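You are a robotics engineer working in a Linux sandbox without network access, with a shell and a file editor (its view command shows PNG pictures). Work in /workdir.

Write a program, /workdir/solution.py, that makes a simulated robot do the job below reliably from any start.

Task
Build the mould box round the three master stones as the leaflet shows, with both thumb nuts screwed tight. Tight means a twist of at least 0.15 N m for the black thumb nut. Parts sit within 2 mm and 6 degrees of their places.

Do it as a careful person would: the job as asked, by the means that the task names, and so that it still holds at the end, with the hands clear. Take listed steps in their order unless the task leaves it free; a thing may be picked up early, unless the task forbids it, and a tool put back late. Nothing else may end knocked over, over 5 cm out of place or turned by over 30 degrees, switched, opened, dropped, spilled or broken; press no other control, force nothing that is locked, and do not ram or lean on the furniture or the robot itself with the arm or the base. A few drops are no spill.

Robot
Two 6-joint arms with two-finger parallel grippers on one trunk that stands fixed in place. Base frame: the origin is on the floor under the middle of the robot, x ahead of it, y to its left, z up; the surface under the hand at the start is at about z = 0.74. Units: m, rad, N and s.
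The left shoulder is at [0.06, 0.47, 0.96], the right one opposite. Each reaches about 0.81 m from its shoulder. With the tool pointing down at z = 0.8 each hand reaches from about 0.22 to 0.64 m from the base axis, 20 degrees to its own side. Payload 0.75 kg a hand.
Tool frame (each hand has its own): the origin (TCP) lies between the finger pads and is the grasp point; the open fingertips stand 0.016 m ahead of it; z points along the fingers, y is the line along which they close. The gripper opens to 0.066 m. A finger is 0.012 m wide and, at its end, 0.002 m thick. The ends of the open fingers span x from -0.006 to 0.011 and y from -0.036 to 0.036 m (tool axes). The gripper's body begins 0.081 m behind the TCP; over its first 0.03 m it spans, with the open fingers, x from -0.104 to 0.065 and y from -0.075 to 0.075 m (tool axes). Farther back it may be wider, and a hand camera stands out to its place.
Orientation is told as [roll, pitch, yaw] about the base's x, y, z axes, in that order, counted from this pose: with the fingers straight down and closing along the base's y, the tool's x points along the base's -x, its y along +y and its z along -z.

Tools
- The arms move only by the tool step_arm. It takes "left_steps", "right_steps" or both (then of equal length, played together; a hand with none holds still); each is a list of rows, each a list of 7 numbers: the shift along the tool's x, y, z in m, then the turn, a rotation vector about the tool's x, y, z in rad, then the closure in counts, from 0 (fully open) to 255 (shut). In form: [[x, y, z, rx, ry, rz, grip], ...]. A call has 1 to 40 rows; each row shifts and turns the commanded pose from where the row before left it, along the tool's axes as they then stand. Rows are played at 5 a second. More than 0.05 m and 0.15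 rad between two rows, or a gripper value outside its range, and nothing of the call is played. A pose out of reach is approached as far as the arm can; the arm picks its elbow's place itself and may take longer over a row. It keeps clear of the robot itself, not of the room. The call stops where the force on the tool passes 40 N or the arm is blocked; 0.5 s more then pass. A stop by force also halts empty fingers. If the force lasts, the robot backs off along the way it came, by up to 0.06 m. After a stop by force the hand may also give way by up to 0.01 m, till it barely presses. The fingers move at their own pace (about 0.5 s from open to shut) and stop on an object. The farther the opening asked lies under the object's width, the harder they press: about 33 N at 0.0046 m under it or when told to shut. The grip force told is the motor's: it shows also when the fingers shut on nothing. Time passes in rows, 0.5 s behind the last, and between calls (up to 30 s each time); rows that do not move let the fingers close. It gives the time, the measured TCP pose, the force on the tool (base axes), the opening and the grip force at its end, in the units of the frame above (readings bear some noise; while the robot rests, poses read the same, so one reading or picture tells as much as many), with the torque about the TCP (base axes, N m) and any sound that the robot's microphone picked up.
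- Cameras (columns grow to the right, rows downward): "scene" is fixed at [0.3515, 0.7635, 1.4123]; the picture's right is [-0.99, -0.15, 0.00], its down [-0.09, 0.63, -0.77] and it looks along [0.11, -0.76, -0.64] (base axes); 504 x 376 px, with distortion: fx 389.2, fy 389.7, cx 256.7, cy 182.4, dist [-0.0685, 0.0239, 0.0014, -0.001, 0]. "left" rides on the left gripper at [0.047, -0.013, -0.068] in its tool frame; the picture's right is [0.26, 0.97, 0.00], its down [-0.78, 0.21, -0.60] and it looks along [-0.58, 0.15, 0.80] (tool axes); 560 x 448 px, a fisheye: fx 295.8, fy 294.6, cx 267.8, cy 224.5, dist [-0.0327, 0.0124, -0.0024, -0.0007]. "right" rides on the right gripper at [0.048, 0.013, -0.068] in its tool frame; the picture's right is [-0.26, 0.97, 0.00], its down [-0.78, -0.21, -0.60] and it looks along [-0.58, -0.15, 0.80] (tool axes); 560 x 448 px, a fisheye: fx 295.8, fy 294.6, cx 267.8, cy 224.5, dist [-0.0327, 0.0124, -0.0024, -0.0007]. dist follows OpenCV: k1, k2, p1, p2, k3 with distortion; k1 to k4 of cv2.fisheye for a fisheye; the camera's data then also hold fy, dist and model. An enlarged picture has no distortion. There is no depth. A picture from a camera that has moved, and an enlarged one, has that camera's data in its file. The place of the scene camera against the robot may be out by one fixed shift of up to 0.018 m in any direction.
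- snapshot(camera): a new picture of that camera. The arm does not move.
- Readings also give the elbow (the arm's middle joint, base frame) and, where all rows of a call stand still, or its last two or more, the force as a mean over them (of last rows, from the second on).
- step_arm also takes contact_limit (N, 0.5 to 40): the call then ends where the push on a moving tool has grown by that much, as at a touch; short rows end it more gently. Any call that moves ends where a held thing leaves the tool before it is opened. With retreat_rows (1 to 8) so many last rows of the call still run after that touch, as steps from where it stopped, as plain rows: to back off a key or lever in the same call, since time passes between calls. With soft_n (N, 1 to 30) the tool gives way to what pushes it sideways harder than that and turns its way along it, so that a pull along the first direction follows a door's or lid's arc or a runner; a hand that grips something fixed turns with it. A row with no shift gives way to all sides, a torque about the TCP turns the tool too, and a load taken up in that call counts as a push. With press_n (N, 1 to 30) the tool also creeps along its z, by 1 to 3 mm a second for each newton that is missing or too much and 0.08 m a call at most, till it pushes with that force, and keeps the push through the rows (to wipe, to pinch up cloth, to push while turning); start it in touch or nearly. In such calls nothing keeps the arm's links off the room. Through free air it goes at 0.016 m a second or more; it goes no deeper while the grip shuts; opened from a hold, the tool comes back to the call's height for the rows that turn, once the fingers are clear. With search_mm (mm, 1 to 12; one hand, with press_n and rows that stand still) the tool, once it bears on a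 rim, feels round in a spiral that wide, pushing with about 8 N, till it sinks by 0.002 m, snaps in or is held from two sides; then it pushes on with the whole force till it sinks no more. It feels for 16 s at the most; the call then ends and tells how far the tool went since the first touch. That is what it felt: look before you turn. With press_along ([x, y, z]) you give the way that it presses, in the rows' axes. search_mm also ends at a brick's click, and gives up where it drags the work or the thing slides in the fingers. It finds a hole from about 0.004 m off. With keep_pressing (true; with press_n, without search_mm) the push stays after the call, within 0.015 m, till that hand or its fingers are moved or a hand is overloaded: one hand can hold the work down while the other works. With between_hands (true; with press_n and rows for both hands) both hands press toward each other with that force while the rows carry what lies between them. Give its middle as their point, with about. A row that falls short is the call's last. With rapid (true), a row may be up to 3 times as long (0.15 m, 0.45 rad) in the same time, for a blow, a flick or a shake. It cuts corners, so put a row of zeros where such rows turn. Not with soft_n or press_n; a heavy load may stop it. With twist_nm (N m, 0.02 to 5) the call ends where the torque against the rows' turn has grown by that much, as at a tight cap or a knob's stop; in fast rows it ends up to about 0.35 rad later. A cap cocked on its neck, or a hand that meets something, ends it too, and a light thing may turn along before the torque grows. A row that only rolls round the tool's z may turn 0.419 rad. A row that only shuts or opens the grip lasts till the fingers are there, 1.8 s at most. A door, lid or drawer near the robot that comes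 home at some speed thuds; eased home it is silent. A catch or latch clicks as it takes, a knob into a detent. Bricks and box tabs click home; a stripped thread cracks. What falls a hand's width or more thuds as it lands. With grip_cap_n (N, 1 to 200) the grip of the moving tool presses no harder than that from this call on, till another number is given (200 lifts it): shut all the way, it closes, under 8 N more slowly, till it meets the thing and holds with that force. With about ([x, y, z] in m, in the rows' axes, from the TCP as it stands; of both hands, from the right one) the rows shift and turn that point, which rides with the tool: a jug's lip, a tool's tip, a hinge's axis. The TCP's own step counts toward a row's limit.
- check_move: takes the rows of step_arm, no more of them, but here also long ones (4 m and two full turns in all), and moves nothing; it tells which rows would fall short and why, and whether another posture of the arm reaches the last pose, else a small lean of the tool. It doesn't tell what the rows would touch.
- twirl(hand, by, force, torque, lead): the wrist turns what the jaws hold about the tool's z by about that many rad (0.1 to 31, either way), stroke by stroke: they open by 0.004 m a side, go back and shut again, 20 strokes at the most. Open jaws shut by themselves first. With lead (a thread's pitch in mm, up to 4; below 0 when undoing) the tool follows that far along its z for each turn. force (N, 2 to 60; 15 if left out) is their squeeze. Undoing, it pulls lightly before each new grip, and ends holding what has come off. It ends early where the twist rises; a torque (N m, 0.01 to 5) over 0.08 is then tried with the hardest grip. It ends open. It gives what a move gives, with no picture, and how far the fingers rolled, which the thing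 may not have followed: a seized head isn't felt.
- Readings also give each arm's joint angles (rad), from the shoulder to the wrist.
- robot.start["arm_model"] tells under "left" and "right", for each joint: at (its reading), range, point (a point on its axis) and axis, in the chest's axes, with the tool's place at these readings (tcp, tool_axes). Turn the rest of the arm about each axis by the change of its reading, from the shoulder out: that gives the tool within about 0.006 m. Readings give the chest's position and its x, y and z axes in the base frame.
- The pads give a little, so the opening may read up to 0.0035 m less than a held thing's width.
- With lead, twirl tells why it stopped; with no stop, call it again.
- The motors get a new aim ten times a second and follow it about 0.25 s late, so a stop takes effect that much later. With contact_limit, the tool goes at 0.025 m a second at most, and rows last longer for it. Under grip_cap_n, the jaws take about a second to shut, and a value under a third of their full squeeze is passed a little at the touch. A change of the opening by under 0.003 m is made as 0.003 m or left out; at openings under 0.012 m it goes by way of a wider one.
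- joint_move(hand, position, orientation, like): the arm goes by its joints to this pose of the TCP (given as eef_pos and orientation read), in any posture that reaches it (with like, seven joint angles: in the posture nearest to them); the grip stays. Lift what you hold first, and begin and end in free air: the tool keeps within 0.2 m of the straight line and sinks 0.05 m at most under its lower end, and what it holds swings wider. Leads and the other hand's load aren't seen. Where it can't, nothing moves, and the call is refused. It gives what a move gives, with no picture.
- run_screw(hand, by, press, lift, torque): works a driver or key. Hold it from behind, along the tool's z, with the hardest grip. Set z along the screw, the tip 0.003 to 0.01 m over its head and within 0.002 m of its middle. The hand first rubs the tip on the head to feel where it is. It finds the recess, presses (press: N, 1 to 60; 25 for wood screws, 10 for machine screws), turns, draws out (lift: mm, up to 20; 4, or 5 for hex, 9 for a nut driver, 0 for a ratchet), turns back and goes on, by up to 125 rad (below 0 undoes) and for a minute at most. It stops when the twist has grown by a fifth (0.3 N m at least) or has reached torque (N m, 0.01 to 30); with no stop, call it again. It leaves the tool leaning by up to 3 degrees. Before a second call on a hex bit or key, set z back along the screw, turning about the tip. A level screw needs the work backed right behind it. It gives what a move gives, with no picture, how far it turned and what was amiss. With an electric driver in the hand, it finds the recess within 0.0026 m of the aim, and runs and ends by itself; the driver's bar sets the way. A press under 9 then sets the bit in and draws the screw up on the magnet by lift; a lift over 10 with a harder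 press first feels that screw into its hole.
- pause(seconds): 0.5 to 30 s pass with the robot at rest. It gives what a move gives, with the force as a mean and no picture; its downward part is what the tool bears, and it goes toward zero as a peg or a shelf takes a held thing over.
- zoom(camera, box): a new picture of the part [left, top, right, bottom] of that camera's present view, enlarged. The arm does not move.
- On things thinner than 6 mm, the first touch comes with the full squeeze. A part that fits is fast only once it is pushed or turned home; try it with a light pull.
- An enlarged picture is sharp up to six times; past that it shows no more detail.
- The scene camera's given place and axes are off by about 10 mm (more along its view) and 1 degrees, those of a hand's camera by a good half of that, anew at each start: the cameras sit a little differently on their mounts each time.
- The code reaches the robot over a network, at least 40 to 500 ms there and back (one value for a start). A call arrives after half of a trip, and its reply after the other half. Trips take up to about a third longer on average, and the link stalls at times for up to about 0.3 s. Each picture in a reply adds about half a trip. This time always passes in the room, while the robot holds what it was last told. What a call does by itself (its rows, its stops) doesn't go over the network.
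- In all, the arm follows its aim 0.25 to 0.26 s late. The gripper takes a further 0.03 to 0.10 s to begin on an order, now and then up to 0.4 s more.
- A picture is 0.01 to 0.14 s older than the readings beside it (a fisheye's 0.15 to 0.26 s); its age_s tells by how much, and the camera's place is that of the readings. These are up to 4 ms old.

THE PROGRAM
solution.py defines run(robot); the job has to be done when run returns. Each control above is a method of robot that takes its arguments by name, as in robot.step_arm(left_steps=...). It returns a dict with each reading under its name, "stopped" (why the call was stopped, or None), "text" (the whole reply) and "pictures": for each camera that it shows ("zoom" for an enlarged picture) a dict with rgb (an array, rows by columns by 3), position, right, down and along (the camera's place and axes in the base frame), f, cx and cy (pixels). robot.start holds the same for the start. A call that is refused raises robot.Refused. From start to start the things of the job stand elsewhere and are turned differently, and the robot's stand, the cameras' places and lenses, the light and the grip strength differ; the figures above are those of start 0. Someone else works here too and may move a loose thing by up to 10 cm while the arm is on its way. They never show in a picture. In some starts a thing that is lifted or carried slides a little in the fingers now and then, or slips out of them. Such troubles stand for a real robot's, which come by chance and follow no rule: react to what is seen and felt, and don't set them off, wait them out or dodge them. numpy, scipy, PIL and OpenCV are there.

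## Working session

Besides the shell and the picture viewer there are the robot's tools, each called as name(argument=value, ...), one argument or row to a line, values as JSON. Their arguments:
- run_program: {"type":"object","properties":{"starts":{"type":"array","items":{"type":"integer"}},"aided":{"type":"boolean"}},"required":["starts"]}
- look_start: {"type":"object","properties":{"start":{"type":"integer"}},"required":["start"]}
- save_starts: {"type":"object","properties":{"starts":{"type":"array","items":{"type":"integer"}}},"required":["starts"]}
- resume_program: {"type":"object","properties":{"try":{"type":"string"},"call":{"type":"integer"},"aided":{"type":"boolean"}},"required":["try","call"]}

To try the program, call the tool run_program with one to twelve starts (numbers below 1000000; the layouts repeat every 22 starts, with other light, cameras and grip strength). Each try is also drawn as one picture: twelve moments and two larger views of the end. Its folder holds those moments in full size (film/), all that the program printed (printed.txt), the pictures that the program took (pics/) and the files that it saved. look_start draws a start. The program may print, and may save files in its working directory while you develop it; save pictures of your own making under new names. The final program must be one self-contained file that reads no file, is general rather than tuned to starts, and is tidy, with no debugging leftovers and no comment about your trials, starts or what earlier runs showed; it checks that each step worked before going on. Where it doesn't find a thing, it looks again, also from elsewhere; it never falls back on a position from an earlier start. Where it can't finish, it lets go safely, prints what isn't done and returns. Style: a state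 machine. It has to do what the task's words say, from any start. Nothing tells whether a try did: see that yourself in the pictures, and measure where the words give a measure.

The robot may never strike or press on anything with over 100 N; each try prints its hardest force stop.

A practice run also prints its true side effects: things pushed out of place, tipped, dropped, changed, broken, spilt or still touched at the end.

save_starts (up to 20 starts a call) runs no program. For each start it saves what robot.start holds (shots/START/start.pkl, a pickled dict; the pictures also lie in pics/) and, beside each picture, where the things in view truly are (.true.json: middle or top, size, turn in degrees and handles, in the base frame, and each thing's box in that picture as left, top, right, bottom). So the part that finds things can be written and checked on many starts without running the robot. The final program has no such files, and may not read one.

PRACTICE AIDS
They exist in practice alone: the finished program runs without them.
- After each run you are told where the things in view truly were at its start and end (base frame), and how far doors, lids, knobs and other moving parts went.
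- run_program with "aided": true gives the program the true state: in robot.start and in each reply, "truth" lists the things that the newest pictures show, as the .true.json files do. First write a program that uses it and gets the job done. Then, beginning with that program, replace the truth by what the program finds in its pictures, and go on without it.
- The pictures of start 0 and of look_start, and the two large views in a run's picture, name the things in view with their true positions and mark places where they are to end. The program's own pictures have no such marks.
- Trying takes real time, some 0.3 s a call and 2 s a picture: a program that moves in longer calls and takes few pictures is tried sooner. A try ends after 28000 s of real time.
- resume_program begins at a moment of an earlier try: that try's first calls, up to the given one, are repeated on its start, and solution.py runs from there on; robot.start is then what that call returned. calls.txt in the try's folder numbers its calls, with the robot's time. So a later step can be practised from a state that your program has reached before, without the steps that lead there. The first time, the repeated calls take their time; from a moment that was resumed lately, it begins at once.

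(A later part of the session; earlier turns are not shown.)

```bash
cd /workdir; cat src/i_rig.py src/j_space.py src/l_plan.py
```

```text
# ---------------------------------------------------------------- the robot as a whole


class Setback(Exception):
    """A step didn't work out, and the job has to be looked at afresh."""


class Rig:
    """Both arms and their cameras."""

    def __init__(self, robot):
        self.robot = robot
        links = {side: Linkage(robot.start, side) for side in SIDES}
        self.calibration = Calibration(links)
        self.arms = [Arm(robot.start, side, links[side], self.calibration) for side in SIDES]

    def other(self, arm):
        return self.arms[arm is self.arms[0]]

    def take(self, reply):
        for arm in self.arms:
            arm.take(reply)
        return reply

    def play(self, arm, rows, **options):
        for first in range(0, len(rows), 40):
            reply = self.take(self.robot.step_arm(**{arm.side + "_steps": rows[first:first + 40]}, **options))
            if reply["stopped"]:
                log("STOPPED", reply["stopped"], reply["text"][-300:])  #D
                arm.aim = arm.command(arm.q, 0)
                arm.synced = False
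                raise Setback(f"the {arm.side} arm was stopped")

    def follow(self, arm, path, free=True):
        """Moves through joint readings; a free move also teaches the play of the joints."""
        if np.isnan(path).any():
            raise Setback(f"the {arm.side} arm can't reach there")
        start = arm.q
        rows, way = arm.rows_through(path)
        self.play(arm, rows)
        if free:
            arm.learn(start, path[-1], way)

    def line(self, arm, *goals, free=True, pace=12 * MM):
        """Moves the tool in straight lines through poses."""
        tools, start = [], arm.tool
        for goal in goals:
            twist = between(start, goal)
            count = int(max(norm(twist[:3]) / pace, norm(twist[3:]) / 0.08)) + 1
            tools += [nudged(start, twist * (i + 1) / count) for i in range(count)]
            start = goal
        self.follow(arm, arm.joints_for(np.array(tools)), free)

    def set_fingers(self, arm, opening, **options):
        arm.opening = float(opening)
        self.play(arm, arm.rows(arm.aim) + arm.rows(arm.aim), **options)

    def sync(self, arm):
        """Makes the commanded pose known by a move by joints to where the arm stands."""
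        T = arm.command(arm.q, 0)
        angles = Rotation.from_matrix(T[:3, :3] @ TOOL_DOWN).as_euler("xyz")
        self.take(self.robot.joint_move(hand=arm.side, position=T[:3, 3].tolist(), orientation=angles.tolist()))
        arm.aim, arm.synced = T, True

    def picture(self, arm, box=None):
        """The view of a hand's camera, or an enlarged part of it."""
        if box is None:
            view = View(self.robot.snapshot(camera=arm.side)["pictures"][arm.side])
        else:
            view = View(self.robot.zoom(camera=arm.side, box=[int(b) for b in box])["pictures"]["zoom"])
        arm.take_pose(view.told @ inv(arm.nominal_mount))
        view.cam = arm.camera()
        return view

    def correct(self, arm, view, things, hiders, seen_at, slack, least):
        """Corrects the calibration by where things show; seen_at(state) is where their frame would seem to be."""
        calibration, eye = self.calibration, view.cam[:3, 3]
        frame = seen_at(calibration.x)
        anchor = shifted(frame, eye - frame[:3, 3])
        offset = inv(frame) @ anchor
        cov = calibration.doubt(lambda x: between(anchor, seen_at(x) @ offset), arm.side)
        fit = fit_edges(view, things, [], hiders, eye, cov * 1.5 + slack, spacing=4.0)
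        fit.taken = fit.count >= 40 and fit.score > least
        if fit.taken:
            found = nudged(anchor, fit.twist)
            info = np.linalg.inv(np.linalg.inv(fit.info + np.eye(6)) + slack)
            calibration.update(lambda x: between(found, seen_at(x) @ offset), arm.side, info)
        view.cam = arm.camera()
        return fit

    def locate(self, arm, view, things, hiders):
        """Corrects the calibration by a picture of things that are one with the base."""
        view.cam = expected = arm.camera()
        return self.correct(arm, view, things, hiders, lambda x: expected @ inv(arm.camera(x)) @ self.calibration.base(x),
                            spread(0.1, 0.03), 0.35)

    def align_fingers(self, arm, view):
        """Corrects the camera's mount by where the fingers show."""
        view.cam = expected = arm.camera()
        fit = self.correct(arm, view, fingers(arm.tool, arm.width), [],
                           lambda x: expected @ inv(self.calibration.mount(arm.side, arm.nominal_mount, x)), spread(0.6, 0.25), 0.5)
        arm.finger_fits += fit.taken
        log("fingers", arm.side, fit)  #D

# ---------------------------------------------------------------- room to move


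def finger_balls():
    """Balls (x, y, z, radius) that fill the finger on the +y side, its tip's pad on the plane y = 0."""
    profile = np.array([[-70, -21, 21, 5.5, 27], [-55, -27, 29, 5.5, 26], [-35, -21, 20, 5, 23],
                        [-20, -14, 18.6, 3.5, 16.5], [0, -6.6, 12.7, 1.5, 7.5], [16, -1.3, 8.5, 0, 2.4]])
    balls = []
    for z in (14.7, 11, 6, 0, -7, -15, -24, -34, -45, -56, -68):
        low, high, inner, outer = (np.interp(z, profile[:, 0], column) for column in profile[:, 1:].T)
        radius = (outer - inner) / 2
        balls += [(x, inner + radius, z, radius) for x in np.linspace(low + radius, high - radius, 3)]
    return np.array(balls) * MM


FINGER_BALLS = finger_balls()
BODY_BALLS = np.array([(x, y, -93, 18) for x in (-22, 4) for y in (-60, -36, -12, 12, 36, 60)]
                      + [(48, y, -86, 19) for y in (-14, 0, 14)] + [(25, 0, -105, 22)]
                      + [(x, y, -117, 22) for x in (-55, -95) for y in (-20, 20)]
                      + [(0, 0, z, 40) for z in (-135, -165, -200)]) * MM


def hand_balls(opening):
    finger = FINGER_BALLS + [0, opening / 2, 0, 0]
    return np.vstack([finger, finger * [1, -1, 1, 1], BODY_BALLS])


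def load_balls(kind, grip):
    """Small balls along the outside of a part that sits at `grip` in the tool's frame."""
    a, b, h = kind.half
    if kind in WALLS:
        points = np.vstack([polyline([[-a, 0, z], [a, 0, z]], pitch=10 * MM)[0] for z in (b - h, h - b)])
    else:
        points = np.vstack([ring(a - 3 * MM, b - 3 * MM, z, 12) for z in (3 * MM - h, h - 3 * MM)])
    return np.c_[apply(grip, points), np.full(len(points), 3 * MM)]


def carry(tools, balls):
    """The balls as they lie for each of the tool poses."""
    centres = balls[:, :3] @ np.swapaxes(tools[..., :3, :3], -1, -2) + tools[..., None, :3, 3]
    return np.concatenate([centres, np.broadcast_to(balls[:, 3:], centres.shape[:-1] + (1,))], -1)


def gaps(balls, things, far=0.02):
    """How far each ball is from the table and the things, up to `far`."""
    flat = balls.reshape(-1, 4)
    gap = np.minimum(flat[:, 2] - flat[:, 3] - TABLE_Z, far)
    low, high = (flat[:, :3] + sign * (flat[:, 3:] + far) for sign in (-1, 1))
    for thing in things:
        corners = apply(thing.T, thing.shape.corners)
        near = np.flatnonzero(low[:, 2] < corners[:, 2].max())
        near = near[(low[near] < corners.max(0)).all(1) & (high[near] > corners.min(0)).all(1)]
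        if len(near):
            local, radius = apply(inv(thing.T), flat[near, :3]), flat[near, 3]
            for solid in thing.shape.solids:
                close = np.flatnonzero((np.abs(local - solid.middle) - solid.half).max(1) < radius + far)
                gap[near[close]] = np.minimum(gap[near[close]], solid.distance(local[close]) - radius[close])
    return gap.reshape(balls.shape[:-1])


def limb_balls(link, q, opening):
    """Balls that fill a whole arm and its hand."""
    T, joints, _ = link.frames(q)
    bones = np.vstack([np.linspace(joints[1], joints[2], 5), np.linspace(joints[2], joints[4], 6)])
    return np.vstack([np.c_[bones, np.full(len(bones), 0.045)], carry(T, hand_balls(opening))])


def ball_gap(some, others):
    distance = np.linalg.norm(some[:, None, :3] - others[:, :3], axis=2)
    return float((distance - some[:, 3:] - others[:, 3]).min())

# ---------------------------------------------------------------- planning

SURE_GAP, LEAST_GAP = 8 * MM, 2 * MM
LEG_COST, SEAT_COST, NO_WAY = 2.0, 1.5, 1e3


def natural(arm, position, lean=0.0, turn=0.0):
    """A tool pose that leans away from the shoulder, or in a direction turned from that."""
    return pose(position, about_z(heading(np.asarray(position) - arm.link.shoulder) + turn) @ about_y(-lean) @ TOOL_DOWN)


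def raised(tools, height):
    """Tool poses lifted as nearly upward as the open fingers allow."""
    closing = tools[..., :3, 1]
    lifted = tools.copy()
    lifted[..., :3, 3] += height * unit(Z - closing * closing[..., 2:])
    return lifted


def hold_costs(arm, kind, T, holds, things):
    """What it costs an arm to take or set down a part at T, for each hold and each turn that leaves it alike."""
    tools = (T @ kind.turns)[None] @ holds[:, None]
    cost = ramp(np.abs(tools[..., 2, 1]), 0, 0.65) + ramp(-tools[..., 2, 2], 0.75, 0.35)
    for height, weight in ((0, 1), (0.05, 0.2)):
        cost = cost + weight * arm.link.strain(arm.joints_for(raised(tools, height)))
    open_ = np.isfinite(cost)
    balls = hand_balls(kind.opening)
    gap = np.min([gaps(carry(raised(tools[open_], height), balls), things) for height in (0, 0.01, 0.022, 0.04)], 0)
    gap[:, balls[:, 2] > 10 * MM] += 3 * MM
    cost[open_] += 2 * ramp(gap.min(1), SURE_GAP, LEAST_GAP)
    own = gaps(carry(shifted(holds, Z), BODY_BALLS), [Thing(kind.shape, pose(Z))]).min(1)
    return cost + ramp(own, SURE_GAP, LEAST_GAP)[:, None]


class Station:
    """A pose at which a part can rest, with what each hold of each arm costs there."""

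    def __init__(self, bench, kind, T, seat=None, without=()):
        self.kind, self.T, self.seat = kind, T, seat
        self.things = bench.things([*without, bench.occupant(seat)] if seat else without)
        self.tables = np.array([hold_costs(arm, kind, T, kind.holds, self.things) for arm in bench.rig.arms])
        self.costs = self.tables.min(2)


class Leg:
    """One carry: the arm, the part, the tool's pose on the part, the part's pose as taken, and where it goes."""

    def __init__(self, arm, part, hold, start, station):
        self.arm, self.part, self.hold, self.start, self.station = arm, part, hold, start, station


def free_spots(bench, kind):
    """Poses at which a part can be laid on the board between the base and the robot."""
    if kind in WALLS:
        return []
    if kind is CONE:
        turns = [about_z(angle * DEG) @ about_y(79 * DEG) for angle in range(0, 360, 45)]
    else:
        turns = [about_z(angle * DEG) for angle in ((0,) if kind.round else (0, 30, 60, 90, 120, 150))]
    things, spots = bench.things(), []
    for y in np.arange(-0.16, 0.17, 0.04):
        for R in turns:
            place = apply(bench.board, [-0.128, y, 0])[:2]
            T = resting_poses(kind, bench.board[:3, :3] @ R, place, bench.slabs()[:1])[0]
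            if gaps(carry(shifted(T, 9 * MM * Z), load_balls(kind, pose())), things).min() > 6 * MM:
                spots.append(T)
    return spots


def relays(bench, kind, seats):
    """Stations at which one hand can leave a part for another hold."""
    empty = [seat for seat in seats if seat.kind is kind and kind is not NUT and not bench.occupant(seat)]
    return ([Station(bench, kind, bench.seat_pose(seat), seat) for seat in empty]
            + [Station(bench, kind, T) for T in free_spots(bench, kind)])


def cheapest_way(start, goal, stops, hold_cost):
    """The cost of the best chain of carries from one station to another, and its first arm, hold and stop."""
    stations = [start, goal] + [stop for stop in stops if stop.seat is None or stop.seat is not goal.seat]
    costs = np.array([station.costs for station in stations])
    legs = costs[:, None] + costs[None] + hold_cost
    links = legs.min((2, 3)) + LEG_COST + SEAT_COST * np.array([station.seat is not None for station in stations])
    rest = np.where(np.arange(len(stations)) == 1, 0, np.inf)
    for _ in range(3):
        rest = np.minimum(rest, (links + rest).min(1))
    total = links[0] + rest
    stop = 1 + total[1:].argmin()
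    return total[stop], *np.unravel_index(legs[0, stop].argmin(), legs.shape[2:]), stations[stop]


def next_leg(bench, seats, random):
    """Shares the parts out among the seats of a step and gives the carry to do now, the hardest first."""
    best = -1.0, None
    for kind in dict.fromkeys(seat.kind for seat in seats if not bench.occupant(seat)):
        own = [seat for seat in seats if seat.kind is kind]
        parts = [part for part in bench.of_kind(kind) if part.T is not None and not (kind is NUT and part.seat)]
        own = [seat for seat in own if not (kind is NUT and bench.occupant(seat))]
        bench.things()
        starts = [Station(bench, kind, part.T, without=[part]) for part in parts]
        goals = [Station(bench, kind, bench.seat_pose(seat), seat) for seat in own]
        biases = [kind.hold_costs + random.random((2, len(kind.holds))) * min(0.7 * part.tries, 3) for part in parts]
        stops, ways, costs = None, {}, np.zeros((len(parts), len(own)))
        for (i, part), (j, seat) in product(enumerate(parts), enumerate(own)):
            if part.seat is not seat:
                ways[i, j] = cheapest_way(starts[i], goals[j], [], biases[i])
                if ways[i, j][0] > 7:
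                    stops = relays(bench, kind, seats) if stops is None else stops
                    ways[i, j] = cheapest_way(starts[i], goals[j], stops, biases[i])
                costs[i, j] = min(ways[i, j][0], NO_WAY)
        log("costs", kind.name, costs)  #D
        for i, j in zip(*linear_sum_assignment(costs)):
            if not bench.occupant(own[j]) and best[0] < costs[i, j] < NO_WAY:
                _, arm, hold, station = ways[i, j]
                start = parts[i].T @ kind.turns[starts[i].tables[arm, hold].argmin()]
                best = costs[i, j], Leg(bench.rig.arms[arm], parts[i], kind.holds[hold], start, station)
    return best[1]


def eased(start, goal):
    """Joint readings along a straight way that begins and ends slowly."""
    count = int(np.abs((goal - start) / [0.07, 0.07, 0.09, 0.13, 0.13, 0.13]).max() * 1.4) + 1
    share = np.arange(1, count + 1) / count
    return start + (goal - start) * (share - 0.45 * np.sin(2 * np.pi * share) / (2 * np.pi))[:, None]


def free_path(arm, goal, things, other):
    """Joint readings from here to the goal that clear everything, with the shoulder raised as far as it takes."""
    balls = hand_balls(max(arm.width, arm.opening))
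    if arm.part:
        balls = np.vstack([balls, load_balls(arm.part.kind, arm.grip)])
    limbs = limb_balls(other.link, other.q, other.width)

    def clearance(path):
        tools = np.array([arm.pose_at(q) for q in path])
        near = [ball_gap(limb_balls(arm.link, q, arm.width), limbs) - 0.01 for q in path[::3]]
        return min(gaps(carry(tools, balls), things).min(), *near)

    due = min(0.016, clearance([arm.q]) - MM, clearance([goal]) - MM)
    best = -np.inf, None
    for before, after in ((0, 0), (0.07, 0.07), (0.14, 0.14), (0.22, 0.22), (0.35, 0.15), (0.15, 0.35), (0.4, 0.4)):
        corners = [arm.q, arm.q - before * np.eye(6)[1], goal - after * np.eye(6)[1], goal]
        path = np.vstack([eased(a, b) for a, b in zip(corners, corners[1:]) if a is arm.q or norm(a - b)])
        gap = clearance(np.vstack([path, (path[1:] + path[:-1]) / 2]))
        if gap >= due:
            return path
        best = max(best, (gap, path), key=lambda each: each[0])
    return best[1] if best[0] > min(due, 3 * MM) else None


def vantage(arm, point, distance, things, lean=0.0, turn=0.0):
    """A tool pose whose camera has a clear view of a point, leaning and turned about as wished; or None."""
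    ray = about_y(-12 * DEG) @ Z
    offset = arm.nominal_mount[:3, 3] + ray * distance
    wishes = np.array(list(product(np.arange(-25, 51, 12.5), np.arange(-80, 81, 20)))) * DEG
    tools = np.array([natural(arm, point, *wish) @ pose(-offset) for wish in wishes])
    cost = arm.link.strain(arm.joints_for(tools)) + (((wishes - [lean, turn]) / [0.3, 0.6]) ** 2).sum(1)
    cost += ramp(gaps(carry(tools, hand_balls(FULL_OPENING)), things).min(1), 0.019, 0.012)
    return tools[cost.argmin()] if np.isfinite(cost.min()) else None
```

```bash
cd /workdir; cat src/k_bench.py src/f_calib.py dev/e3.py dev/hooks.py
```

```text
# ---------------------------------------------------------------- what is known of the bench


class Seat:
    """Where a part belongs on the base, and the heights over that place at which it meets a rim."""

    def __init__(self, kind, name, place, rims, yaw=0.0):
        self.kind, self.name, self.rims = kind, name, np.array(rims) * MM
        self.local = pose(place, about_z(yaw))


def all_seats():
    """The seats, step by step in the leaflet's order."""
    ends = ("left", "right")
    return [[Seat(kind, kind.name, [0, y, 4 * MM], [5]) for kind, (_, _, y) in zip(STONES, RECESSES.values())],
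            [Seat(CONE, f"cone of the {name} stone", [0, y, 18.7 * MM], [13.3]) for name, (_, _, y) in RECESSES.items()],
            [Seat(LONG, f"{name} long wall", [x, 0, 20 * MM], [5], np.pi / 2)
             for name, x in (("far", GROOVE_X), ("near", -GROOVE_X))],
            [Seat(CROSS, f"cross wall {i + 1}", [0, y, 22.5 * MM], [45, 22.5]) for i, y in enumerate(NOTCHES[::-1])],
            [Seat(NUT, f"{name} thumb nut", [0, y, 59 * MM], [6]) for name, y in zip(ends, (STUD_Y, -STUD_Y))]]


class Part:
    """A part of the kit: its pose, unless it is lost or held, and the seat that it is in."""

    def __init__(self, kind):
        self.kind, self.shape = kind, kind.shape
        self.T = self.seat = self.local = None
        self.sureness, self.tries, self.tight = 0.0, 0, False


def alike(kind, T, reference):
    """Of the poses in which a part looks as it does at T, the one nearest to the reference."""
    if kind is NUT and T[:3, 2] @ reference[:3, 2] < 0:
        T = T @ pose(rotation=about_x(np.pi))
    M = T[:3, :3].T @ reference[:3, :3]
    angle = np.arctan2(M[1, 0] - M[0, 1], M[0, 0] + M[1, 1])
    return T @ pose(rotation=about_z(angle if kind.round else np.pi * np.round(angle / np.pi)))


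def refine(views, thing, hiders, pivot, cov):
    """Fits one thing's pose to pictures in turn; gives the pose and the share of its edges that showed."""
    T, scores = thing.T, []
    for view in views:
        fit = fit_edges(view, [Thing(thing.shape, T)], [], hiders, pivot, cov, spacing=3.0)
        keep(view, fit)  #D
        if fit.count >= 20:
            scores.append(fit.score)
        if fit.count >= 20 and fit.score > 0.25:
            T = nudged(pose(pivot), fit.twist) @ pose(-pivot) @ T
            pivot = pivot + fit.twist[:3]
            cov = np.linalg.inv(np.linalg.inv(cov) + fit.info / 4)
    return T, float(np.mean(scores)) if scores else 0.0


# Points over the work area, in the board's frame, by which the search keeps track of what it has seen.
CELLS = np.array(list(product(np.arange(-0.19, 0.16, 0.038), np.arange(-0.54, 0.55, 0.04), [2 * MM])))


class Bench:
    """The base, the board and the parts, as the cameras have shown them."""

    def __init__(self, rig):
        self.rig, self.board = rig, None
        self.steps = all_seats()
        self.parts = [Part(seat.kind) for step in self.steps for seat in step]
        self.unseen, self.focus = np.ones(len(CELLS), bool), None

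    @property
    def base(self):
        return self.rig.calibration.base()

    def of_kind(self, kind):
        return [part for part in self.parts if part.kind is kind]

    def occupant(self, seat):
        return next((part for part in self.parts if part.seat is seat), None)

    def missing(self):
        return [part for part in self.parts if part.T is None and all(arm.part is not part for arm in self.rig.arms)]

    def lose(self, part, near):
        """Notes that a part isn't where it was, so that the search starts afresh round that place."""
        part.T = part.seat = None
        self.unseen[:], self.focus = True, apply(inv(self.board), near)

    def next_cell(self):
        """The likeliest place for a missing part that hasn't been looked at."""
        cost = 3 * np.linalg.norm(CELLS[:, :2] - np.clip(CELLS[:, :2], BOARD_LOW, BOARD_HIGH), axis=1)
        if self.focus is not None:
            cost += np.linalg.norm(CELLS - self.focus, axis=1)
        else:
            cost -= 0.01 * (self.unseen & (np.linalg.norm(CELLS[:, None] - CELLS, axis=2) < 0.08)).sum(1)
        index = np.where(self.unseen, cost, np.inf).argmin()
        self.unseen[index] = False
        return apply(self.board, CELLS[index])

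    def lay_out(self):
        """Takes the board to lie square under the base, with the walls in their racks."""
        self.board = self.base
        for kind, racks in ((LONG, LONG_RACKS), (CROSS, CROSS_RACKS)):
            for part, place in zip(self.of_kind(kind), racks):
                part.T = self.board @ pose([*place, kind.half[2] - BASE_HEIGHT])

    def slabs(self):
        return [Thing(BOARD_SHAPE, self.board), Thing(BASE_SHAPE, self.base)]

    def things(self, without=()):
        """Everything on the table whose place is known."""
        if self.board is None:
            return []
        for part in self.parts:
            if part.seat:
                part.T = self.base @ part.local
        room = [Thing(thing.shape, self.board @ thing.T) for thing in ROOM]
        return self.slabs() + room + [part for part in self.parts if part.T is not None and part not in without]

    def hand_things(self, arm):
        tool = arm.tool
        return fingers(tool, arm.width) + ([Thing(arm.part.shape, tool @ arm.grip)] if arm.part else [])

    def seat_pose(self, seat):
        """Where a seat truly is, going by the parts that form it."""
        local = seat.local.copy()
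        seated = [part for part in self.parts if part.seat]
        if seat.kind is CONE:
            for stone in seated:
                if stone.kind in STONES and abs(stone.local[1, 3] - local[1, 3]) < 0.02:
                    local[:2, 3] = stone.local[:2, 3]
        walls = [part.local for part in seated if part.kind is LONG]
        if seat.kind is CROSS and walls:
            local[:2, 3] += np.clip(np.mean([apply(wall, [0, 0, 0.015])[:2] for wall in walls], 0), -MM, MM)
        return self.base @ local

    def locate(self, arm, view, whole_kit=False):
        """Corrects the calibration by the base and what sits in it; tells whether the base showed."""
        things = self.things()
        anchors = things[1:2] + [part for part in self.parts if part.seat and part.kind is not NUT]
        if whole_kit:
            anchors += things[:1] + [part for part in self.parts if part.kind in WALLS]
        fit = self.rig.locate(arm, view, anchors, [t for t in things if t not in anchors] + self.hand_things(arm))
        log("locate", fit, self.rig.calibration.x[:3] * 1e3)  #D
        keep(view, fit)  #D
        if whole_kit:
            self.lay_out()
        return fit.taken

    def colours(self, arm, view, without):
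        other = self.rig.other(arm)
        scene = self.things(without) + self.hand_things(arm)
        return Colours(view, scene, self.board, limb_balls(other.link, other.q, other.width)), scene

    def scan(self, arm, view, kinds):
        """Brings the loose parts of these kinds up to date with a picture; gives those that it showed."""
        held = [each.part for each in self.rig.arms]
        loose = [part for part in self.parts if part.kind in kinds and not part.seat and part not in held]
        colours, scene = self.colours(arm, view, loose)
        for part in loose:
            if part.T is not None:
                _, mean, share = colours.backing(part.kind, part.T)
                if share > 0.6 and mean < -0.3:
                    self.lose(part, part.T[:3, 3])
        if kinds == LOOSE_KINDS:
            self.unseen &= ~colours.in_plain_view(apply(self.board, CELLS))
        shown = []
        for kind, T, sureness in find_parts(colours, {part.kind for part in loose}, scene, self.slabs()) if loose else ():
            log("found", kind.name, T, sureness)  #D
            rivals = [part for part in loose if part.T is not None and part not in shown
                      and part.kind.material == kind.material and norm(part.T[:3, 3] - T[:3, 3]) < 0.02]
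            if any(part.sureness > sureness and part.kind is not kind for part in rivals):
                continue
            free = [part for part in loose if part.kind is kind and part not in shown]
            part = min(free, key=lambda p: (p not in rivals, p.T is not None, p.sureness), default=None)
            if part is None or part.T is not None and part.sureness > sureness * (1.3 if part in rivals else 1):
                continue
            for rival in rivals:
                rival.T = None
            part.T, part.sureness = T, sureness
            shown.append(part)
        return shown

# ---------------------------------------------------------------- where hands and cameras truly are


class Calibration:
    """Kalman filter over the base's place and over what each arm's readings leave out.

    The state holds the base's x, y and yaw, and for each arm the offsets of its joints, the shift of its
    foot, the error of its camera's mount and an error of the tool's pose that fades as the arm moves on.
    """

    JOINTS, FOOT, MOUNT, PASSING, SIZE = slice(0, 6), slice(6, 9), slice(9, 15), slice(15, 21), 21
    PASSING_COV = spread(0.7, 0.15)

    def __init__(self, links):
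        self.links = links
        arm = np.r_[np.array([20, 20, 20, 45, 40, 45]) * 1e-3, np.full(3, 3 * MM), np.array([4.5, 3, 6]) * MM,
                    np.full(3, 0.4 * DEG), np.sqrt(np.diag(self.PASSING_COV))]
        self.x = np.zeros(3 + 2 * self.SIZE)
        self.P = np.diag(np.r_[0.05, 0.05, 0.1, arm, arm] ** 2)

    def span(self, side, part=slice(0, SIZE)):
        first = 3 + self.SIZE * SIDES.index(side)
        return slice(first + part.start, first + part.stop)

    def base(self, x=None):
        x = self.x if x is None else x
        return pose([x[0], x[1], BASE_TOP], about_z(x[2]))

    def doubt_base(self, shift, turn):
        self.P[:3, :3] += np.diag([shift, shift, turn]) ** 2

    def tool(self, side, q, read, x=None):
        """True tool pose for the joint angles and the pose that are read."""
        own = (self.x if x is None else x)[self.span(side)]
        link = self.links[side]
        T = link.forward(q + own[self.JOINTS]) @ inv(link.forward(q)) @ read
        return nudged(shifted(T, own[self.FOOT]), own[self.PASSING])

    def joints_for(self, side, T):
        """Joint readings at which the tool truly has this pose."""
        own = self.x[self.span(side)]
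        q = self.links[side].inverse(shifted(nudged(T, -own[self.PASSING]), -own[self.FOOT]))
        return q - own[self.JOINTS]

    def mount(self, side, nominal, x=None):
        return nudged(nominal, (self.x if x is None else x)[self.span(side, self.MOUNT)])

    def moved(self, side, distance):
        """Lets the passing error fade after the tool has gone some distance."""
        keep, own = np.exp(-distance / 0.15), self.span(side, self.PASSING)
        self.x[own] *= keep
        self.P[own] *= keep
        self.P[:, own] *= keep
        self.P[own, own] += self.PASSING_COV * (1 - keep ** 2)

    def slopes(self, measure, side):
        """Derivatives of measure(state) by the states of the base and of one arm."""
        H, here = np.zeros((6, len(self.x))), measure(self.x)
        for i in np.r_[0:3, self.span(side)]:
            H[:, i] = (measure(self.x + 1e-5 * (np.arange(len(self.x)) == i)) - here) / 1e-5
        return H

    def doubt(self, measure, side):
        H = self.slopes(measure, side)
        return H @ self.P @ H.T

    def update(self, miss, side, info):
        """Takes in that miss(state) should be zero, with this information."""
        prior = self.x
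        for _ in range(3):
            H = self.slopes(miss, side)
            gain = self.P @ H.T @ np.linalg.solve(np.eye(6) + info @ H @ self.P @ H.T, info)
            last, self.x = self.x, prior - gain @ (miss(self.x) + H @ (prior - self.x))
            if np.abs(self.x - last).max() < 2e-3:
                break
        self.P = self.P - gain @ H @ self.P
        self.P = (self.P + self.P.T) / 2
def experiment(job,state):
    rig,bench,hands=job.rig,job.bench,job.hands; rng=np.random.default_rng(1)
    n=int(os.getcwd().split('start')[-1]); walls=n in(7,4,3,9,8)
    if walls: bench.steps=bench.steps[2:]
    state=job.find_base
    while state!=job.insert: 
        checkpoint(job,state); state=state()
    checkpoint(job,state)
    leg=job.leg; arm,kind,seat=leg.arm,leg.part.kind,leg.station.seat; rim=seat.rims[0]
    def where(goal): return np.array(misfit(kind,arm.tool@arm.grip,goal))
    def spiral(T,r,goal):
        ps=[shifted(T,r*np.array([np.cos(a),np.sin(a),0])) for a in rng.uniform(0,6)+np.arange(9)*np.pi/4]
        hands.press(arm,[T,T]+ps+[T]); log('  spiral',where(goal)*1e3)
    for trial in range(15):
        v='ABC'[trial%3]
        goal=alike(kind,bench.seat_pose(seat),leg.goal)
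        rig.line(arm,shifted(goal,(rim+.016)*Z)@inv(arm.grip))
        if not arm.synced: rig.sync(arm); rig.line(arm,shifted(goal,(rim+.016)*Z)@inv(arm.grip))
        rig.calibration.doubt_base(1*MM,.3*DEG); hands.gauge(arm,True); t0=Dev.t; b0=rig.calibration.x[:3].copy(); g0=arm.grip
        goal=shifted(alike(kind,bench.seat_pose(seat),leg.goal),np.r_[rng.normal(0,.4,2)*MM,0]); T=shifted(goal,rim*Z)
        if v=='A':
            hands.settle(arm,shifted(T,2.5*MM*Z),.8*MM); hands.press(arm,[T,T]); log('  press',where(goal)*1e3)
            for r in(2,3.5,5):
                if where(goal)[2]<rim-2.5*MM: break
                spiral(T,r*MM,goal)
            if where(goal)[2]<rim-2.5*MM: hands.press(arm,[goal,goal])
        elif v=='B':
            out=np.sign((arm.camera()[:3,3]-goal[:3,3])@goal[:3,0]); e=np.array([out*kind.half[0],0,-kind.half[2]])
            def tipped(rise,back,h): return shifted(goal,h*Z)@pose(e-out*back*X,about_y(out*rise/(2*kind.half[0])))@pose(-e)
            hands.settle(arm,tipped(7*MM,3*MM,rim+2.5*MM),.8*MM)
            hands.press(arm,[tipped(7*MM,3*MM,rim),tipped(7*MM,3*MM,1*MM),tipped(7*MM,3*MM,1*MM)],0); log('  dip',where(goal)*1e3)
            hands.press(arm,[tipped(7*MM,1*MM,1*MM),tipped(7*MM,-1*MM,.5*MM),tipped(4.5*MM,-1*MM,0),tipped(2*MM,-1*MM,0),goal],2*MM); log('  heel',where(goal)*1e3)
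            for r in(2,3.5):
                if where(goal)[2]<rim-2.5*MM: break
                spiral(T,r*MM,goal)
        else:
            hands.settle(arm,shifted(T,2.5*MM*Z),.8*MM)
            r=rig.take(rig.robot.step_arm(**{arm.side+'_steps':[[0,0,0,0,0,0,255]]*3},press_n=6,search_mm=4,press_along=(arm.tool[:3,:3].T@-Z).tolist()))
            log('  search',where(goal)*1e3,r['stopped'],r['text'].split('1.0]]')[-1][:300].replace('\n',' ')); arm.aim=arm.command(arm.q,0); arm.synced=False
        rig.calibration.doubt_base(1*MM,.3*DEG); hands.gauge(arm,True)
        log('RESULT',kind.name,v,where(alike(kind,bench.seat_pose(seat),leg.goal))*1e3,'t %.0f'%(Dev.t-t0),'base',(rig.calibration.x[:3]-b0)*1e3,'grip',between(g0,arm.grip)*UNITS)

# ---- development hooks
import os, pickle, time, io, traceback
UNITS = np.array([1e3]*3+[180/np.pi]*3)
class Dev:
    call=0; t=0.0; n=0; out=None; on=True; t0=time.time(); truth=None
def _fmt(a):
    if isinstance(a,Fit): return 'fit(n%d s%.2f %s%s)'%(a.count,a.score,_fmt(a.twist*UNITS),'' if getattr(a,'taken',True) else ' REJECTED')
    if isinstance(a,np.ndarray) and a.shape==(4,4):
        return '<%.1f %.1f %.1f tilt%.0f/%.0f yaw%.0f>'%(*(a[:3,3]*1e3),tilt_of(a)/DEG,heading(a[:3,2])/DEG,heading(a[:3,0])/DEG)
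    if isinstance(a,np.ndarray): return '['+' '.join('%.1f'%v if np.ndim(v)==0 else _fmt(v) for v in a)+']'
    if isinstance(a,(float,np.floating)): return '%.2f'%a
    return str(a)
def log(*a):
    line='%d|%.0f %s'%(Dev.call,Dev.t,' '.join(map(_fmt,a)))
    if Dev.out: Dev.out.write(line+'\n'); Dev.out.flush()
    else: print(line)
def keep(view,fit):
    if not Dev.on: return
    im=np.clip(view.rgb,0,255).astype(np.uint8).copy()
    if fit.edges is not None and fit.count:
        for p,s in zip(fit.edges.pixels,fit.support):
            cv2.circle(im,tuple(int(round(16*v)) for v in p),12,(0,255,0) if s>0.4 else (255,255,0) if s>0.15 else (255,0,0),-1,cv2.LINE_AA,4)
    Dev.n+=1
    cv2.imwrite('ov/%04d_%03d.jpg'%(Dev.call,Dev.n%1000),im[...,::-1],[cv2.IMWRITE_JPEG_QUALITY,88])
def _shared():
    return {k:v for k,v in globals().items() if isinstance(v,(Kind,Shape)) or isinstance(v,type) and v.__module__==Kind.__module__} | {v.name+'.shape':v.shape for v in globals().values() if isinstance(v,Kind)}
class _P(pickle.Pickler):
    def persistent_id(s,o): return 'robot' if isinstance(o,Counter) else s.names.get(id(o))
class _U(pickle.Unpickler):
    def persistent_load(s,k): return s.robot if k=='robot' else s.objs[k]
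def checkpoint(job,state):
    log('==',state.__name__,'real %.0f'%(time.time()-Dev.t0))
    if not Dev.on: return
    with open('ck/%04d_%s.pkl'%(Dev.call,state.__name__),'wb') as f:
        p=_P(f); p.names={id(v):k for k,v in _shared().items()}; p.dump((job,state.__name__))
def restore(path,robot):
    u=_U(open(path,'rb')); u.robot=robot; u.objs=_shared(); return u.load()
class Counter:
    def __init__(s,robot): s.robot=robot; s.start=robot.start; s.Refused=robot.Refused; s.f=open('replies.pkl','wb')
    def __getattr__(s,name):
        def call(**kw):
            Dev.call+=1
            r=getattr(s.robot,name)(**kw); Dev.t=r.get('t',Dev.t)
            pickle.dump((Dev.call,name,kw,{**r,'pictures':{k:{a:b for a,b in v.items() if a!='rgb'} for k,v in r.get('pictures',{}).items()}}),s.f); s.f.flush()
            return r
        return call
def run(robot):
    for d in('ov','ck'): os.makedirs(d,exist_ok=True)
    Dev.out=open('log.txt','w'); robot=Counter(robot)
    if RESUME:
        Dev.call=int(os.path.basename(RESUME)[:4]); job,state=restore(RESUME,robot)
    else: job,state=Job(robot),'find_base'
    try:
        if 'experiment' in globals(): experiment(job,state)
        else: job.run(getattr(job,state))
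    except Exception: log(traceback.format_exc()); print(traceback.format_exc()[-900:])
    print('calls',Dev.call,'t',Dev.t,'real %.0f'%(time.time()-Dev.t0),'seated',sum(p.seat is not None for p in job.bench.parts),'setbacks',job.setbacks)
```

```bash
cd /workdir; cat dev/L.sh dev/ov.py dev/build.py; for s in 9 4; do echo "--- $s"; grep -E "RESULT|dip|heel|spiral|leg " runs/018_start$s/log.txt | grep -A12 -B3 -E "dip|leg" | grep -v " C \| A " | cut -c1-170 | head -60; done
```

```text
#!/bin/bash
# L.sh run_start from to  : condensed log
awk -F'|' -v a=${2:-0} -v b=${3:-99999} '$1+0>=a && $1+0<=b' /workdir/runs/$1*/log.txt | grep -vE "${4:- (found|locate|fingers|costs) }" | cut -c1-190
import sys,glob,cv2,numpy as np
# ov.py RUN call[:idx]... -> pics/m1.png
run=glob.glob('/workdir/runs/%s*'%sys.argv[1])[0]; fs=[]
for a in sys.argv[2:]:
    c,_,i=a.partition(':'); l=sorted(glob.glob(run+'/ov/%04d_*.jpg'%int(c)))
    if i=='r': l=glob.glob(run+'/pics/%03d_*.png'%int(c))
    elif i: l=[l[int(k)] for k in i.split(',')]
    fs+=l
ims=[cv2.imread(f) for f in fs]; cols=min(3,len(ims)); H=max(i.shape[0] for i in ims); W=560
out=np.zeros(((len(ims)+cols-1)//cols*H,cols*W,3),np.uint8)
for k,i in enumerate(ims):
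    out[k//cols*H:k//cols*H+i.shape[0],k%cols*W:k%cols*W+i.shape[1]]=i
    cv2.putText(out,fs[k].split('/')[-1],(k%cols*W+4,k//cols*H+18),0,0.55,(255,0,255),2)
cv2.imwrite('/workdir/pics/m1.png',out)
import sys,glob,re
# usage: build.py [--final] [--resume RUN CALL] [extra files]  -> solution.py
a=sys.argv[1:]
parts=sorted(glob.glob('/workdir/src/[a-z]_*.py'))
txt=''.join(open(f).read().rstrip('\n')+'\n\n' for f in parts)
if '--final' in a:
    txt=''.join(l for l in txt.splitlines(True) if not l.rstrip().endswith('#D'))
    txt=re.sub(r'\n{4,}','\n\n\n',txt)
else:
    res=None
    if a[:1]==['--resume']:
        res=sorted(glob.glob('/workdir/runs/%s*/ck/%04d_*%s*'%(a[1],int(a[2].split('_')[0]),a[2].partition('_')[2])))[0]; a=a[3:]; print(res)
    txt+='RESUME=%r\n'%res+open('/workdir/dev/hooks.py').read()
    for f in a: txt+='\n'+open(f).read()
open('/workdir/solution.py','w').write(txt.rstrip('\n')+'\n')
compile(txt,'solution.py','exec')
--- 9
26|62 leg left long wall <496.4 162.6 774.0 tilt0/0 yaw-0> to near long wall <-5.2 0.0 23.5 tilt142/0 yaw180>
44|104   spiral [1.5 2.2 3.5]
45|107   spiral [2.1 2.2 2.3]
56|121   dip [3.6 3.5 11.1]
57|124   heel [2.0 3.4 5.9]
58|128   spiral [0.8 4.8 5.3]
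59|131   spiral [1.6 4.4 4.9]
61|131 RESULT long wall B [3.0 3.2 7.6] t 19 base [-0.0 0.0 0.3] grip [-0.1 0.2 -0.0 -0.5 -0.9 -0.7]
78|162   spiral [1.8 2.2 3.5]
79|165   spiral [1.4 1.4 2.1]
90|180   dip [3.3 2.8 10.7]
91|182   heel [0.6 2.0 3.0]
92|186   spiral [0.8 1.7 2.6]
93|190   spiral [0.8 1.9 3.1]
95|190 RESULT long wall B [2.7 2.5 3.5] t 20 base [-0.1 -0.1 1.4] grip [0.1 -0.0 0.1 0.4 -0.0 0.4]
114|226   spiral [0.8 3.1 3.3]
115|230   spiral [0.3 2.7 2.9]
116|233   spiral [2.0 2.7 3.5]
126|246   dip [4.0 3.2 12.0]
127|248   heel [2.1 2.9 5.0]
128|252   spiral [0.7 1.5 2.3]
130|252 RESULT long wall B [3.8 2.5 3.2] t 16 base [-0.8 1.7 2.5] grip [-0.1 -0.2 0.0 0.5 0.0 0.5]
145|285   spiral [1.8 4.0 4.4]
146|288   spiral [1.9 3.8 4.8]
147|292   spiral [2.5 4.1 4.2]
157|305   dip [3.1 2.3 9.4]
158|307   heel [0.8 1.3 2.7]
159|311   spiral [1.4 1.2 2.2]
161|311 RESULT long wall B [2.9 1.9 3.0] t 16 base [-0.4 0.5 1.3] grip [0.1 -0.1 0.1 0.5 0.1 0.4]
179|355   spiral [1.2 3.8 4.8]
180|359   spiral [1.6 3.5 4.4]
181|362   spiral [1.5 3.7 4.1]
189|372   dip [4.2 2.2 10.7]
190|374   heel [1.9 2.6 5.5]
191|378   spiral [2.1 3.9 4.8]
192|382   spiral [3.0 3.7 4.2]
194|382 RESULT long wall B [4.9 3.0 6.6] t 16 base [0.1 0.6 -0.9] grip [-0.1 0.2 -0.2 -0.4 -0.6 -0.2]
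--- 4
26|64 leg left long wall <446.5 216.2 774.0 tilt0/0 yaw0> to far long wall <-25.2 0.0 23.5 tilt142/0 yaw180>
45|109   spiral [1.7 3.3 4.1]
46|113   spiral [2.1 0.6 1.4]
57|128   dip [3.3 5.2 13.0]
58|130   heel [1.6 2.4 4.9]
59|134   spiral [1.8 0.9 1.0]
61|134 RESULT long wall B [3.0 -0.2 1.5] t 16 base [-0.7 1.3 3.5] grip [-0.3 0.1 0.4 -0.3 0.4 -0.2]
80|181   spiral [2.3 5.6 6.8]
81|184   spiral [1.1 4.8 5.2]
82|188   spiral [1.5 1.7 2.0]
92|202   dip [5.6 5.9 13.9]
93|204   heel [0.4 1.0 1.8]
95|204 RESULT long wall B [0.9 0.9 1.5] t 11 base [0.4 0.3 -2.3] grip [0.1 -0.2 0.0 0.4 0.2 0.1]
116|255   spiral [1.5 4.5 4.9]
117|259   spiral [1.2 3.0 4.1]
118|263   spiral [3.1 1.4 3.6]
128|276   dip [4.1 5.8 13.0]
129|278   heel [2.2 2.5 4.3]
130|282   spiral [1.4 5.1 6.4]
131|286   spiral [0.9 2.8 3.2]
133|286 RESULT long wall B [3.1 2.0 4.2] t 20 base [0.2 -0.0 -2.1] grip [-0.3 0.1 0.1 0.0 -0.3 -0.1]
154|336   spiral [2.0 6.1 7.6]
155|340   spiral [1.2 1.5 1.6]
166|355   dip [2.5 3.0 10.9]
167|357   heel [2.1 4.9 8.2]
168|361   spiral [3.8 3.6 4.5]
169|365   spiral [2.2 2.9 3.4]
171|365 RESULT long wall B [2.1 -0.7 8.6] t 20 base [-0.7 0.6 -0.0] grip [-0.9 -0.3 -0.6 0.1 -2.0 0.5]
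189|410   spiral [1.8 5.4 6.1]
190|414   spiral [3.8 5.2 7.3]
191|418   spiral [3.1 5.4 6.7]
199|428   dip [3.2 2.7 11.1]
200|430   heel [1.6 2.0 3.1]
201|434   spiral [1.9 2.3 2.6]
202|438   spiral [1.6 0.7 1.5]
204|438 RESULT long wall B [1.6 -2.2 7.2] t 17 base [-0.2 -0.5 0.3] grip [-0.1 -0.3 -1.4 -0.0 -2.0 0.6]
```

```bash
cd /workdir; cat src/c_vision.py
```

```text
# ---------------------------------------------------------------- pictures


class View:
    """One picture with its lens, and the pose of its camera as far as it is known."""

    def __init__(self, picture, cam=None):
        self.rgb = np.asarray(picture["rgb"]).astype(np.float32)
        self.height, self.width = self.rgb.shape[:2]
        self.focal = np.array([picture["f"], picture.get("fy", picture["f"])], float)
        self.centre = np.array([picture["cx"], picture["cy"]], float)
        self.fisheye = picture.get("model") == "fisheye"
        self.dist = np.asarray(picture.get("dist", np.zeros(5)), float)
        axes = np.array([picture["right"], picture["down"], picture["along"]], float).T
        self.told = pose(picture["position"], orthonormal(axes))
        self.cam = self.told if cam is None else cam
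        blank = (self.rgb.max(2) < 1).astype(np.uint8)
        blank = cv2.morphologyEx(blank, cv2.MORPH_OPEN, np.ones((5, 5), np.uint8))
        self.blind = cv2.dilate(blank, np.ones((9, 9), np.uint8)) > 0

    def project(self, points):
        x, y, z = apply(inv(self.cam), points).T
        k = self.dist
        if self.fisheye:
            r = np.hypot(x, y) + 1e-12
            angle = np.minimum(np.arctan2(r, z), 1.7)
            a = angle ** 2
            scale = angle * (1 + a * (k[0] + a * (k[1] + a * (k[2] + a * k[3])))) / r
            return np.stack([x * scale, y * scale], -1) * self.focal + self.centre
        z = np.maximum(z, 1e-4)
        x, y = x / z, y / z
        a = np.minimum(x * x + y * y, 2.0)
        scale = 1 + a * (k[0] + a * (k[1] + a * k[4]))
        u = x * scale + 2 * k[2] * x * y + k[3] * (a + 2 * x * x)
        v = y * scale + 2 * k[3] * x * y + k[2] * (a + 2 * y * y)
        return np.stack([u, v], -1) * self.focal + self.centre

    def rays(self, pixels):
        """Unit directions, in the base frame, of the given pixels."""
        K = np.array([[self.focal[0], 0, self.centre[0]], [0, self.focal[1], self.centre[1]], [0, 0, 1]])
        pixels = np.asarray(pixels, float).reshape(-1, 1, 2)
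        undistort = cv2.fisheye.undistortPoints if self.fisheye else cv2.undistortPoints
        flat = undistort(pixels, K, self.dist).reshape(-1, 2)
        return unit(np.c_[flat, np.ones(len(flat))]) @ self.cam[:3, :3].T

    def on_level(self, pixels, z):
        """Where the pixels' rays meet the level z."""
        rays, eye = self.rays(pixels), self.cam[:3, 3]
        return eye + rays * ((z - eye[2]) / np.minimum(rays[:, 2], -1e-3))[:, None]

    def shows(self, pixels, border=3):
        u, v = pixels.T
        inside = (u > border) & (u < self.width - 1 - border) & (v > border) & (v < self.height - 1 - border)
        inside[inside] = ~self.blind[v[inside].astype(int), u[inside].astype(int)]
        return inside

    def sample(self, pixels):
        pixels = pixels.astype(np.float32)
        return cv2.remap(self.rgb, pixels[..., 0], pixels[..., 1], cv2.INTER_LINEAR, borderMode=cv2.BORDER_REPLICATE)

    @cached_property
    def tones(self):
        """Logarithms of brightness, red over green and blue over green."""
        return features(np.log(cv2.GaussianBlur(self.rgb, (0, 0), 0.8) + 6))

    def tones_at(self, points):
        """Tones where the points show, and which of them do."""
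        pixels = self.project(points)
        shown = self.shows(pixels)
        u, v = np.where(shown[:, None], np.round(pixels), 0).astype(int).T
        return self.tones[v, u], shown


def cast(eye, rays, things):
    """First hit of each ray: its distance, its material and how far its face looks up."""
    depth = np.where(rays[:, 2] < -1e-3, (TABLE_Z - 0.02 - eye[2]) / np.minimum(rays[:, 2], -1e-3), 9.0)
    material = np.full(len(rays), TABLE)
    upward = np.ones(len(rays))
    for thing in things:
        R = thing.T[:3, :3]
        origin, local = (eye - thing.T[:3, 3]) @ R, rays @ R
        for solid in thing.shape.solids:
            offset = solid.middle - origin
            along = local @ offset
            near = np.flatnonzero(offset @ offset - np.maximum(along, 0) ** 2 < solid.radius ** 2)
            if not len(near):
                continue
            slope = local[near] @ solid.normals.T
            with np.errstate(divide="ignore", invalid="ignore"):
                meet = (solid.levels - solid.normals @ origin) / slope
            entries = np.where(slope < 0, meet, -np.inf)
            face = entries.argmax(1)
            enter = entries[np.arange(len(near)), face]
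            hit = (enter < np.where(slope >= 0, meet, np.inf).min(1)) & (enter > 0) & (enter < depth[near])
            depth[near[hit]] = enter[hit]
            material[near[hit]] = solid.material
            upward[near[hit]] = solid.normals[face[hit]] @ R[2]
    return depth, material, upward


def outline(points, eye):
    """Points and tangents along the outline of a convex cloud as seen from the eye."""
    ahead = unit(points.mean(0) - eye)
    across = unit(np.cross(ahead, X if abs(ahead[0]) < 0.8 else Y))
    offsets = points - eye
    flat = offsets @ np.c_[across, np.cross(ahead, across)] / np.maximum(offsets @ ahead, 1e-4)[:, None]
    corners = points[cv2.convexHull(flat.astype(np.float32), returnPoints=False).ravel()]
    return polyline(corners, closed=True)


def features(change):
    """Relative changes of red, green and blue as changes of brightness and two hues."""
    red, green, blue = np.moveaxis(change, -1, 0)
    return np.stack([(red + green + blue) / 3, red - green, blue - green], -1)


class Edges:
    """The edges of some things that a view should show, with the colour step due across each."""

    def __init__(self, view, things, scene, spacing):
        eye = view.cam[:3, 3]
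        points, tangents, marks, owner = [], [], [], []
        for index, thing in enumerate(things):
            shape, local_eye = thing.shape, apply(inv(thing.T), eye)
            groups = [(shape.points, shape.tangents, shape.marks)]
            for cloud in shape.clouds:
                p, t = outline(cloud, local_eye)
                groups.append((p, t, np.zeros_like(p)))
            for p, t, m in groups:
                points.append(apply(thing.T, p))
                tangents.append(t @ thing.T[:3, :3].T)
                marks.append(m @ thing.T[:3, :3].T)
                owner.append(np.full(len(p), index))
        points, tangents, marks, owner = map(np.concatenate, (points, tangents, marks, owner))
        pixels = view.project(points)
        along = view.project(points + tangents * 0.1) - pixels
        length = np.linalg.norm(along, axis=1) * 10
        steps = np.floor(np.cumsum(np.minimum(length, spacing)) / spacing + 1e-6)
        keep = view.shows(pixels) & (np.diff(steps, prepend=-1) > 0) & (length > 1e-3)
        self.count = 0
        if not keep.any():
            return
        points, marks, owner, pixels, along = points[keep], marks[keep], owner[keep], pixels[keep], unit(along[keep])
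        normal = along[:, ::-1] * [1, -1]
        rays = np.concatenate([unit(points - eye), view.rays(pixels - normal * 1.5), view.rays(pixels + normal * 1.5)])
        depth, material, upward = (a.reshape(3, -1) for a in cast(eye, rays, scene))
        distance = np.linalg.norm(points - eye, axis=1)
        step = LOOKS[material[2]] - LOOKS[material[1]]
        step[:, 0] += SHADE * (np.maximum(upward[2], 0) - np.maximum(upward[1], 0))
        side = np.sign(((view.project(points + marks * 1e-4) - pixels) * normal).sum(1))
        marked = marks.any(1) & (material[1] == material[2])
        step[marked, 0] = -0.5 * side[marked]
        unsure = ~marked & (material[1] != material[2]) & (upward[1:].min(0) < 0.7)
        seen = (depth[0] > distance - 2.5 * MM) & (depth[1:].min(0) > distance - 12 * MM)
        seen &= (material != UNKNOWN).all(0) & (np.linalg.norm(step * TRUST, axis=1) > 0.12)
        self.count = int(seen.sum())
        self.points, self.owner, self.pixels = points[seen], owner[seen], pixels[seen]
        self.normal, self.along, self.step = normal[seen], along[seen], step[seen]
        self.unsure = unsure[seen]
        self.gradient = np.stack([((view.project(self.points + axis * 1e-5) - self.pixels) * self.normal).sum(1)
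                                  for axis in np.eye(3)], -1) / 1e-5

    def jacobian(self, pivot):
        """Pixels that each edge moves across itself for a twist of the things about the pivot."""
        return np.c_[self.gradient, np.cross(self.points - pivot, self.gradient)]

    def profile(self, view, reach, pitch):
        """How well the picture shows the due step, from 0 to 1, at offsets across each edge."""
        offsets = np.arange(-np.ceil(reach / pitch), np.ceil(reach / pitch) + 1) * pitch
        pixels = self.pixels[:, None] + self.normal[:, None] * offsets[None, :, None]
        colour = sum(view.sample(pixels + self.along[:, None] * k) for k in (-1.5, 0, 1.5)) / 3 + 10
        slope = gaussian_filter1d(colour, max(0.7 / pitch, 0.7), axis=1, order=1, mode="nearest") / pitch
        level = gaussian_filter1d(colour, 5 / pitch, axis=1, mode="nearest")
        change = features(slope / level) * TRUST * 3.2
        strength = 0
        for shading in (-SHADE_DOUBT, SHADE_DOUBT):
            due = (self.step + shading * self.unsure[:, None] * X) * TRUST
            size = np.linalg.norm(due, axis=1)[:, None]
            match = np.einsum("nsc,nc->ns", change, due) / size
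            fitting = np.maximum(match, 0) ** 2 / (np.linalg.norm(change, axis=2) + 0.02)
            strength = np.maximum(strength, fitting / (0.06 + 0.25 * size))
        strength *= view.shows(pixels.reshape(-1, 2), 1).reshape(strength.shape)
        return offsets, strength


def peaks(offsets, strength):
    """The three clearest steps along each profile: their offsets and their weights."""
    left, middle, right = strength[:, :-2], strength[:, 1:-1], strength[:, 2:]
    height = np.where((middle >= left) & (middle > right), middle, 0)
    order = np.argsort(-height, axis=1)[:, :4]
    left, middle, right, height = (np.take_along_axis(a, order, 1) for a in (left, middle, right, height))
    fine = 0.5 * (left - right) / np.minimum(left - 2 * middle + right, -1e-9)
    place = offsets[order + 1] + np.clip(fine, -0.5, 0.5) * (offsets[1] - offsets[0])
    weight = height ** 2 / (height ** 2 + 0.5) * (height / (height[:, :1] + 1e-9)) ** 0.5
    return place, weight


def settle(J, place, weight, mean, cov, start, widths, noise):
    """Pulls the edges to the steps near them, within narrowing widths, against a Gaussian prior."""
    prior, x = np.linalg.inv(cov), start
    for width in widths:
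        miss = place - (J @ x)[:, None]
        pull = weight * np.exp(-0.5 * (miss / width) ** 2)
        share = pull / (pull.sum(1, keepdims=True) + 0.15)
        w = share.sum(1) / max(noise, 1.5 * width) ** 2
        aim = (share * place).sum(1) / (share.sum(1) + 1e-9)
        info = J.T @ (J * w[:, None])
        x = np.linalg.solve(info + prior, J.T @ (w * aim) + prior @ mean)
    return x, info, pull.max(1)


class Fit:
    """Outcome of laying things' edges on a picture: the twist that does it, and how sure it is."""

    def __init__(self, twist, info=None, support=(), edges=None):
        self.twist, self.edges, self.support = twist, edges, np.asarray(support)
        self.info = np.zeros((6, 6)) if info is None else info
        self.count = len(self.support)
        self.score = float(self.support.mean()) if self.count else 0.0


EDGE_NOISE = 2.0


def fit_edges(view, things, carried, fixed, pivot, cov, spacing=5.0):
    """Finds the twist about the pivot that lays the things' edges on the picture's.

    The things in `carried` move along and those in `fixed` stay; both only hide edges.
    """
    twist, now = np.zeros(6), cov
    random = np.random.default_rng(0)
    result = Fit(twist)
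    for round_ in range(6):
        motion = nudged(pose(pivot), twist) @ pose(-pivot)
        movers = [Thing(t.shape, motion @ t.T) for t in things]
        scene = movers + [Thing(t.shape, motion @ t.T) for t in carried] + list(fixed)
        edges = Edges(view, movers, scene, spacing)
        if edges.count < 8:
            return Fit(twist)
        J = edges.jacobian(pivot + twist[:3])
        wander = np.percentile(np.sqrt(np.einsum("ni,ij,nj->n", J, now, J)), 85)
        reach = float(np.clip(3 * wander + 4, 6, 70))
        place, weight = peaks(*edges.profile(view, reach, 0.5 if reach < 12 else 1.0))
        starts = [np.zeros(6)]
        width = float(np.clip(wander / 3, 1.5, 7))
        if wander > 2.5:
            guesses = random.multivariate_normal(np.zeros(6), now * 1.5, 1500, method="eigh")
            few = slice(None, None, max(1, edges.count // 200))
            miss = place[few] - (guesses @ J[few].T)[:, :, None]
            merit = (weight[few] / (1 + (miss / width) ** 2)).max(2).sum(1)
            starts += list(guesses[np.argsort(-merit)[:10]])
        final = 0.8 if wander < 12 else 1.5
        widths = np.r_[np.geomspace(width * 1.3, final, 8), final, final]
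        best = None
        for start in starts:
            x, info, support = settle(J, place, weight, -twist, cov, start, widths, EDGE_NOISE)
            total = twist + x
            merit = support.sum() - total @ np.linalg.solve(cov, total) * max(0.3, edges.count / 400)
            if best is None or merit > best[0]:
                best = merit, x, info, support
        _, x, info, support = best
        twist = between(pose(pivot), nudged(nudged(pose(pivot), twist), x))
        result = Fit(twist, info, support, edges)
        moved = float(np.abs(J @ x).max())
        if moved < 0.7 and reach < 12:
            break
        now = np.linalg.inv(np.linalg.inv(now) * 4 + info / (1 + moved ** 2))
    return result
```

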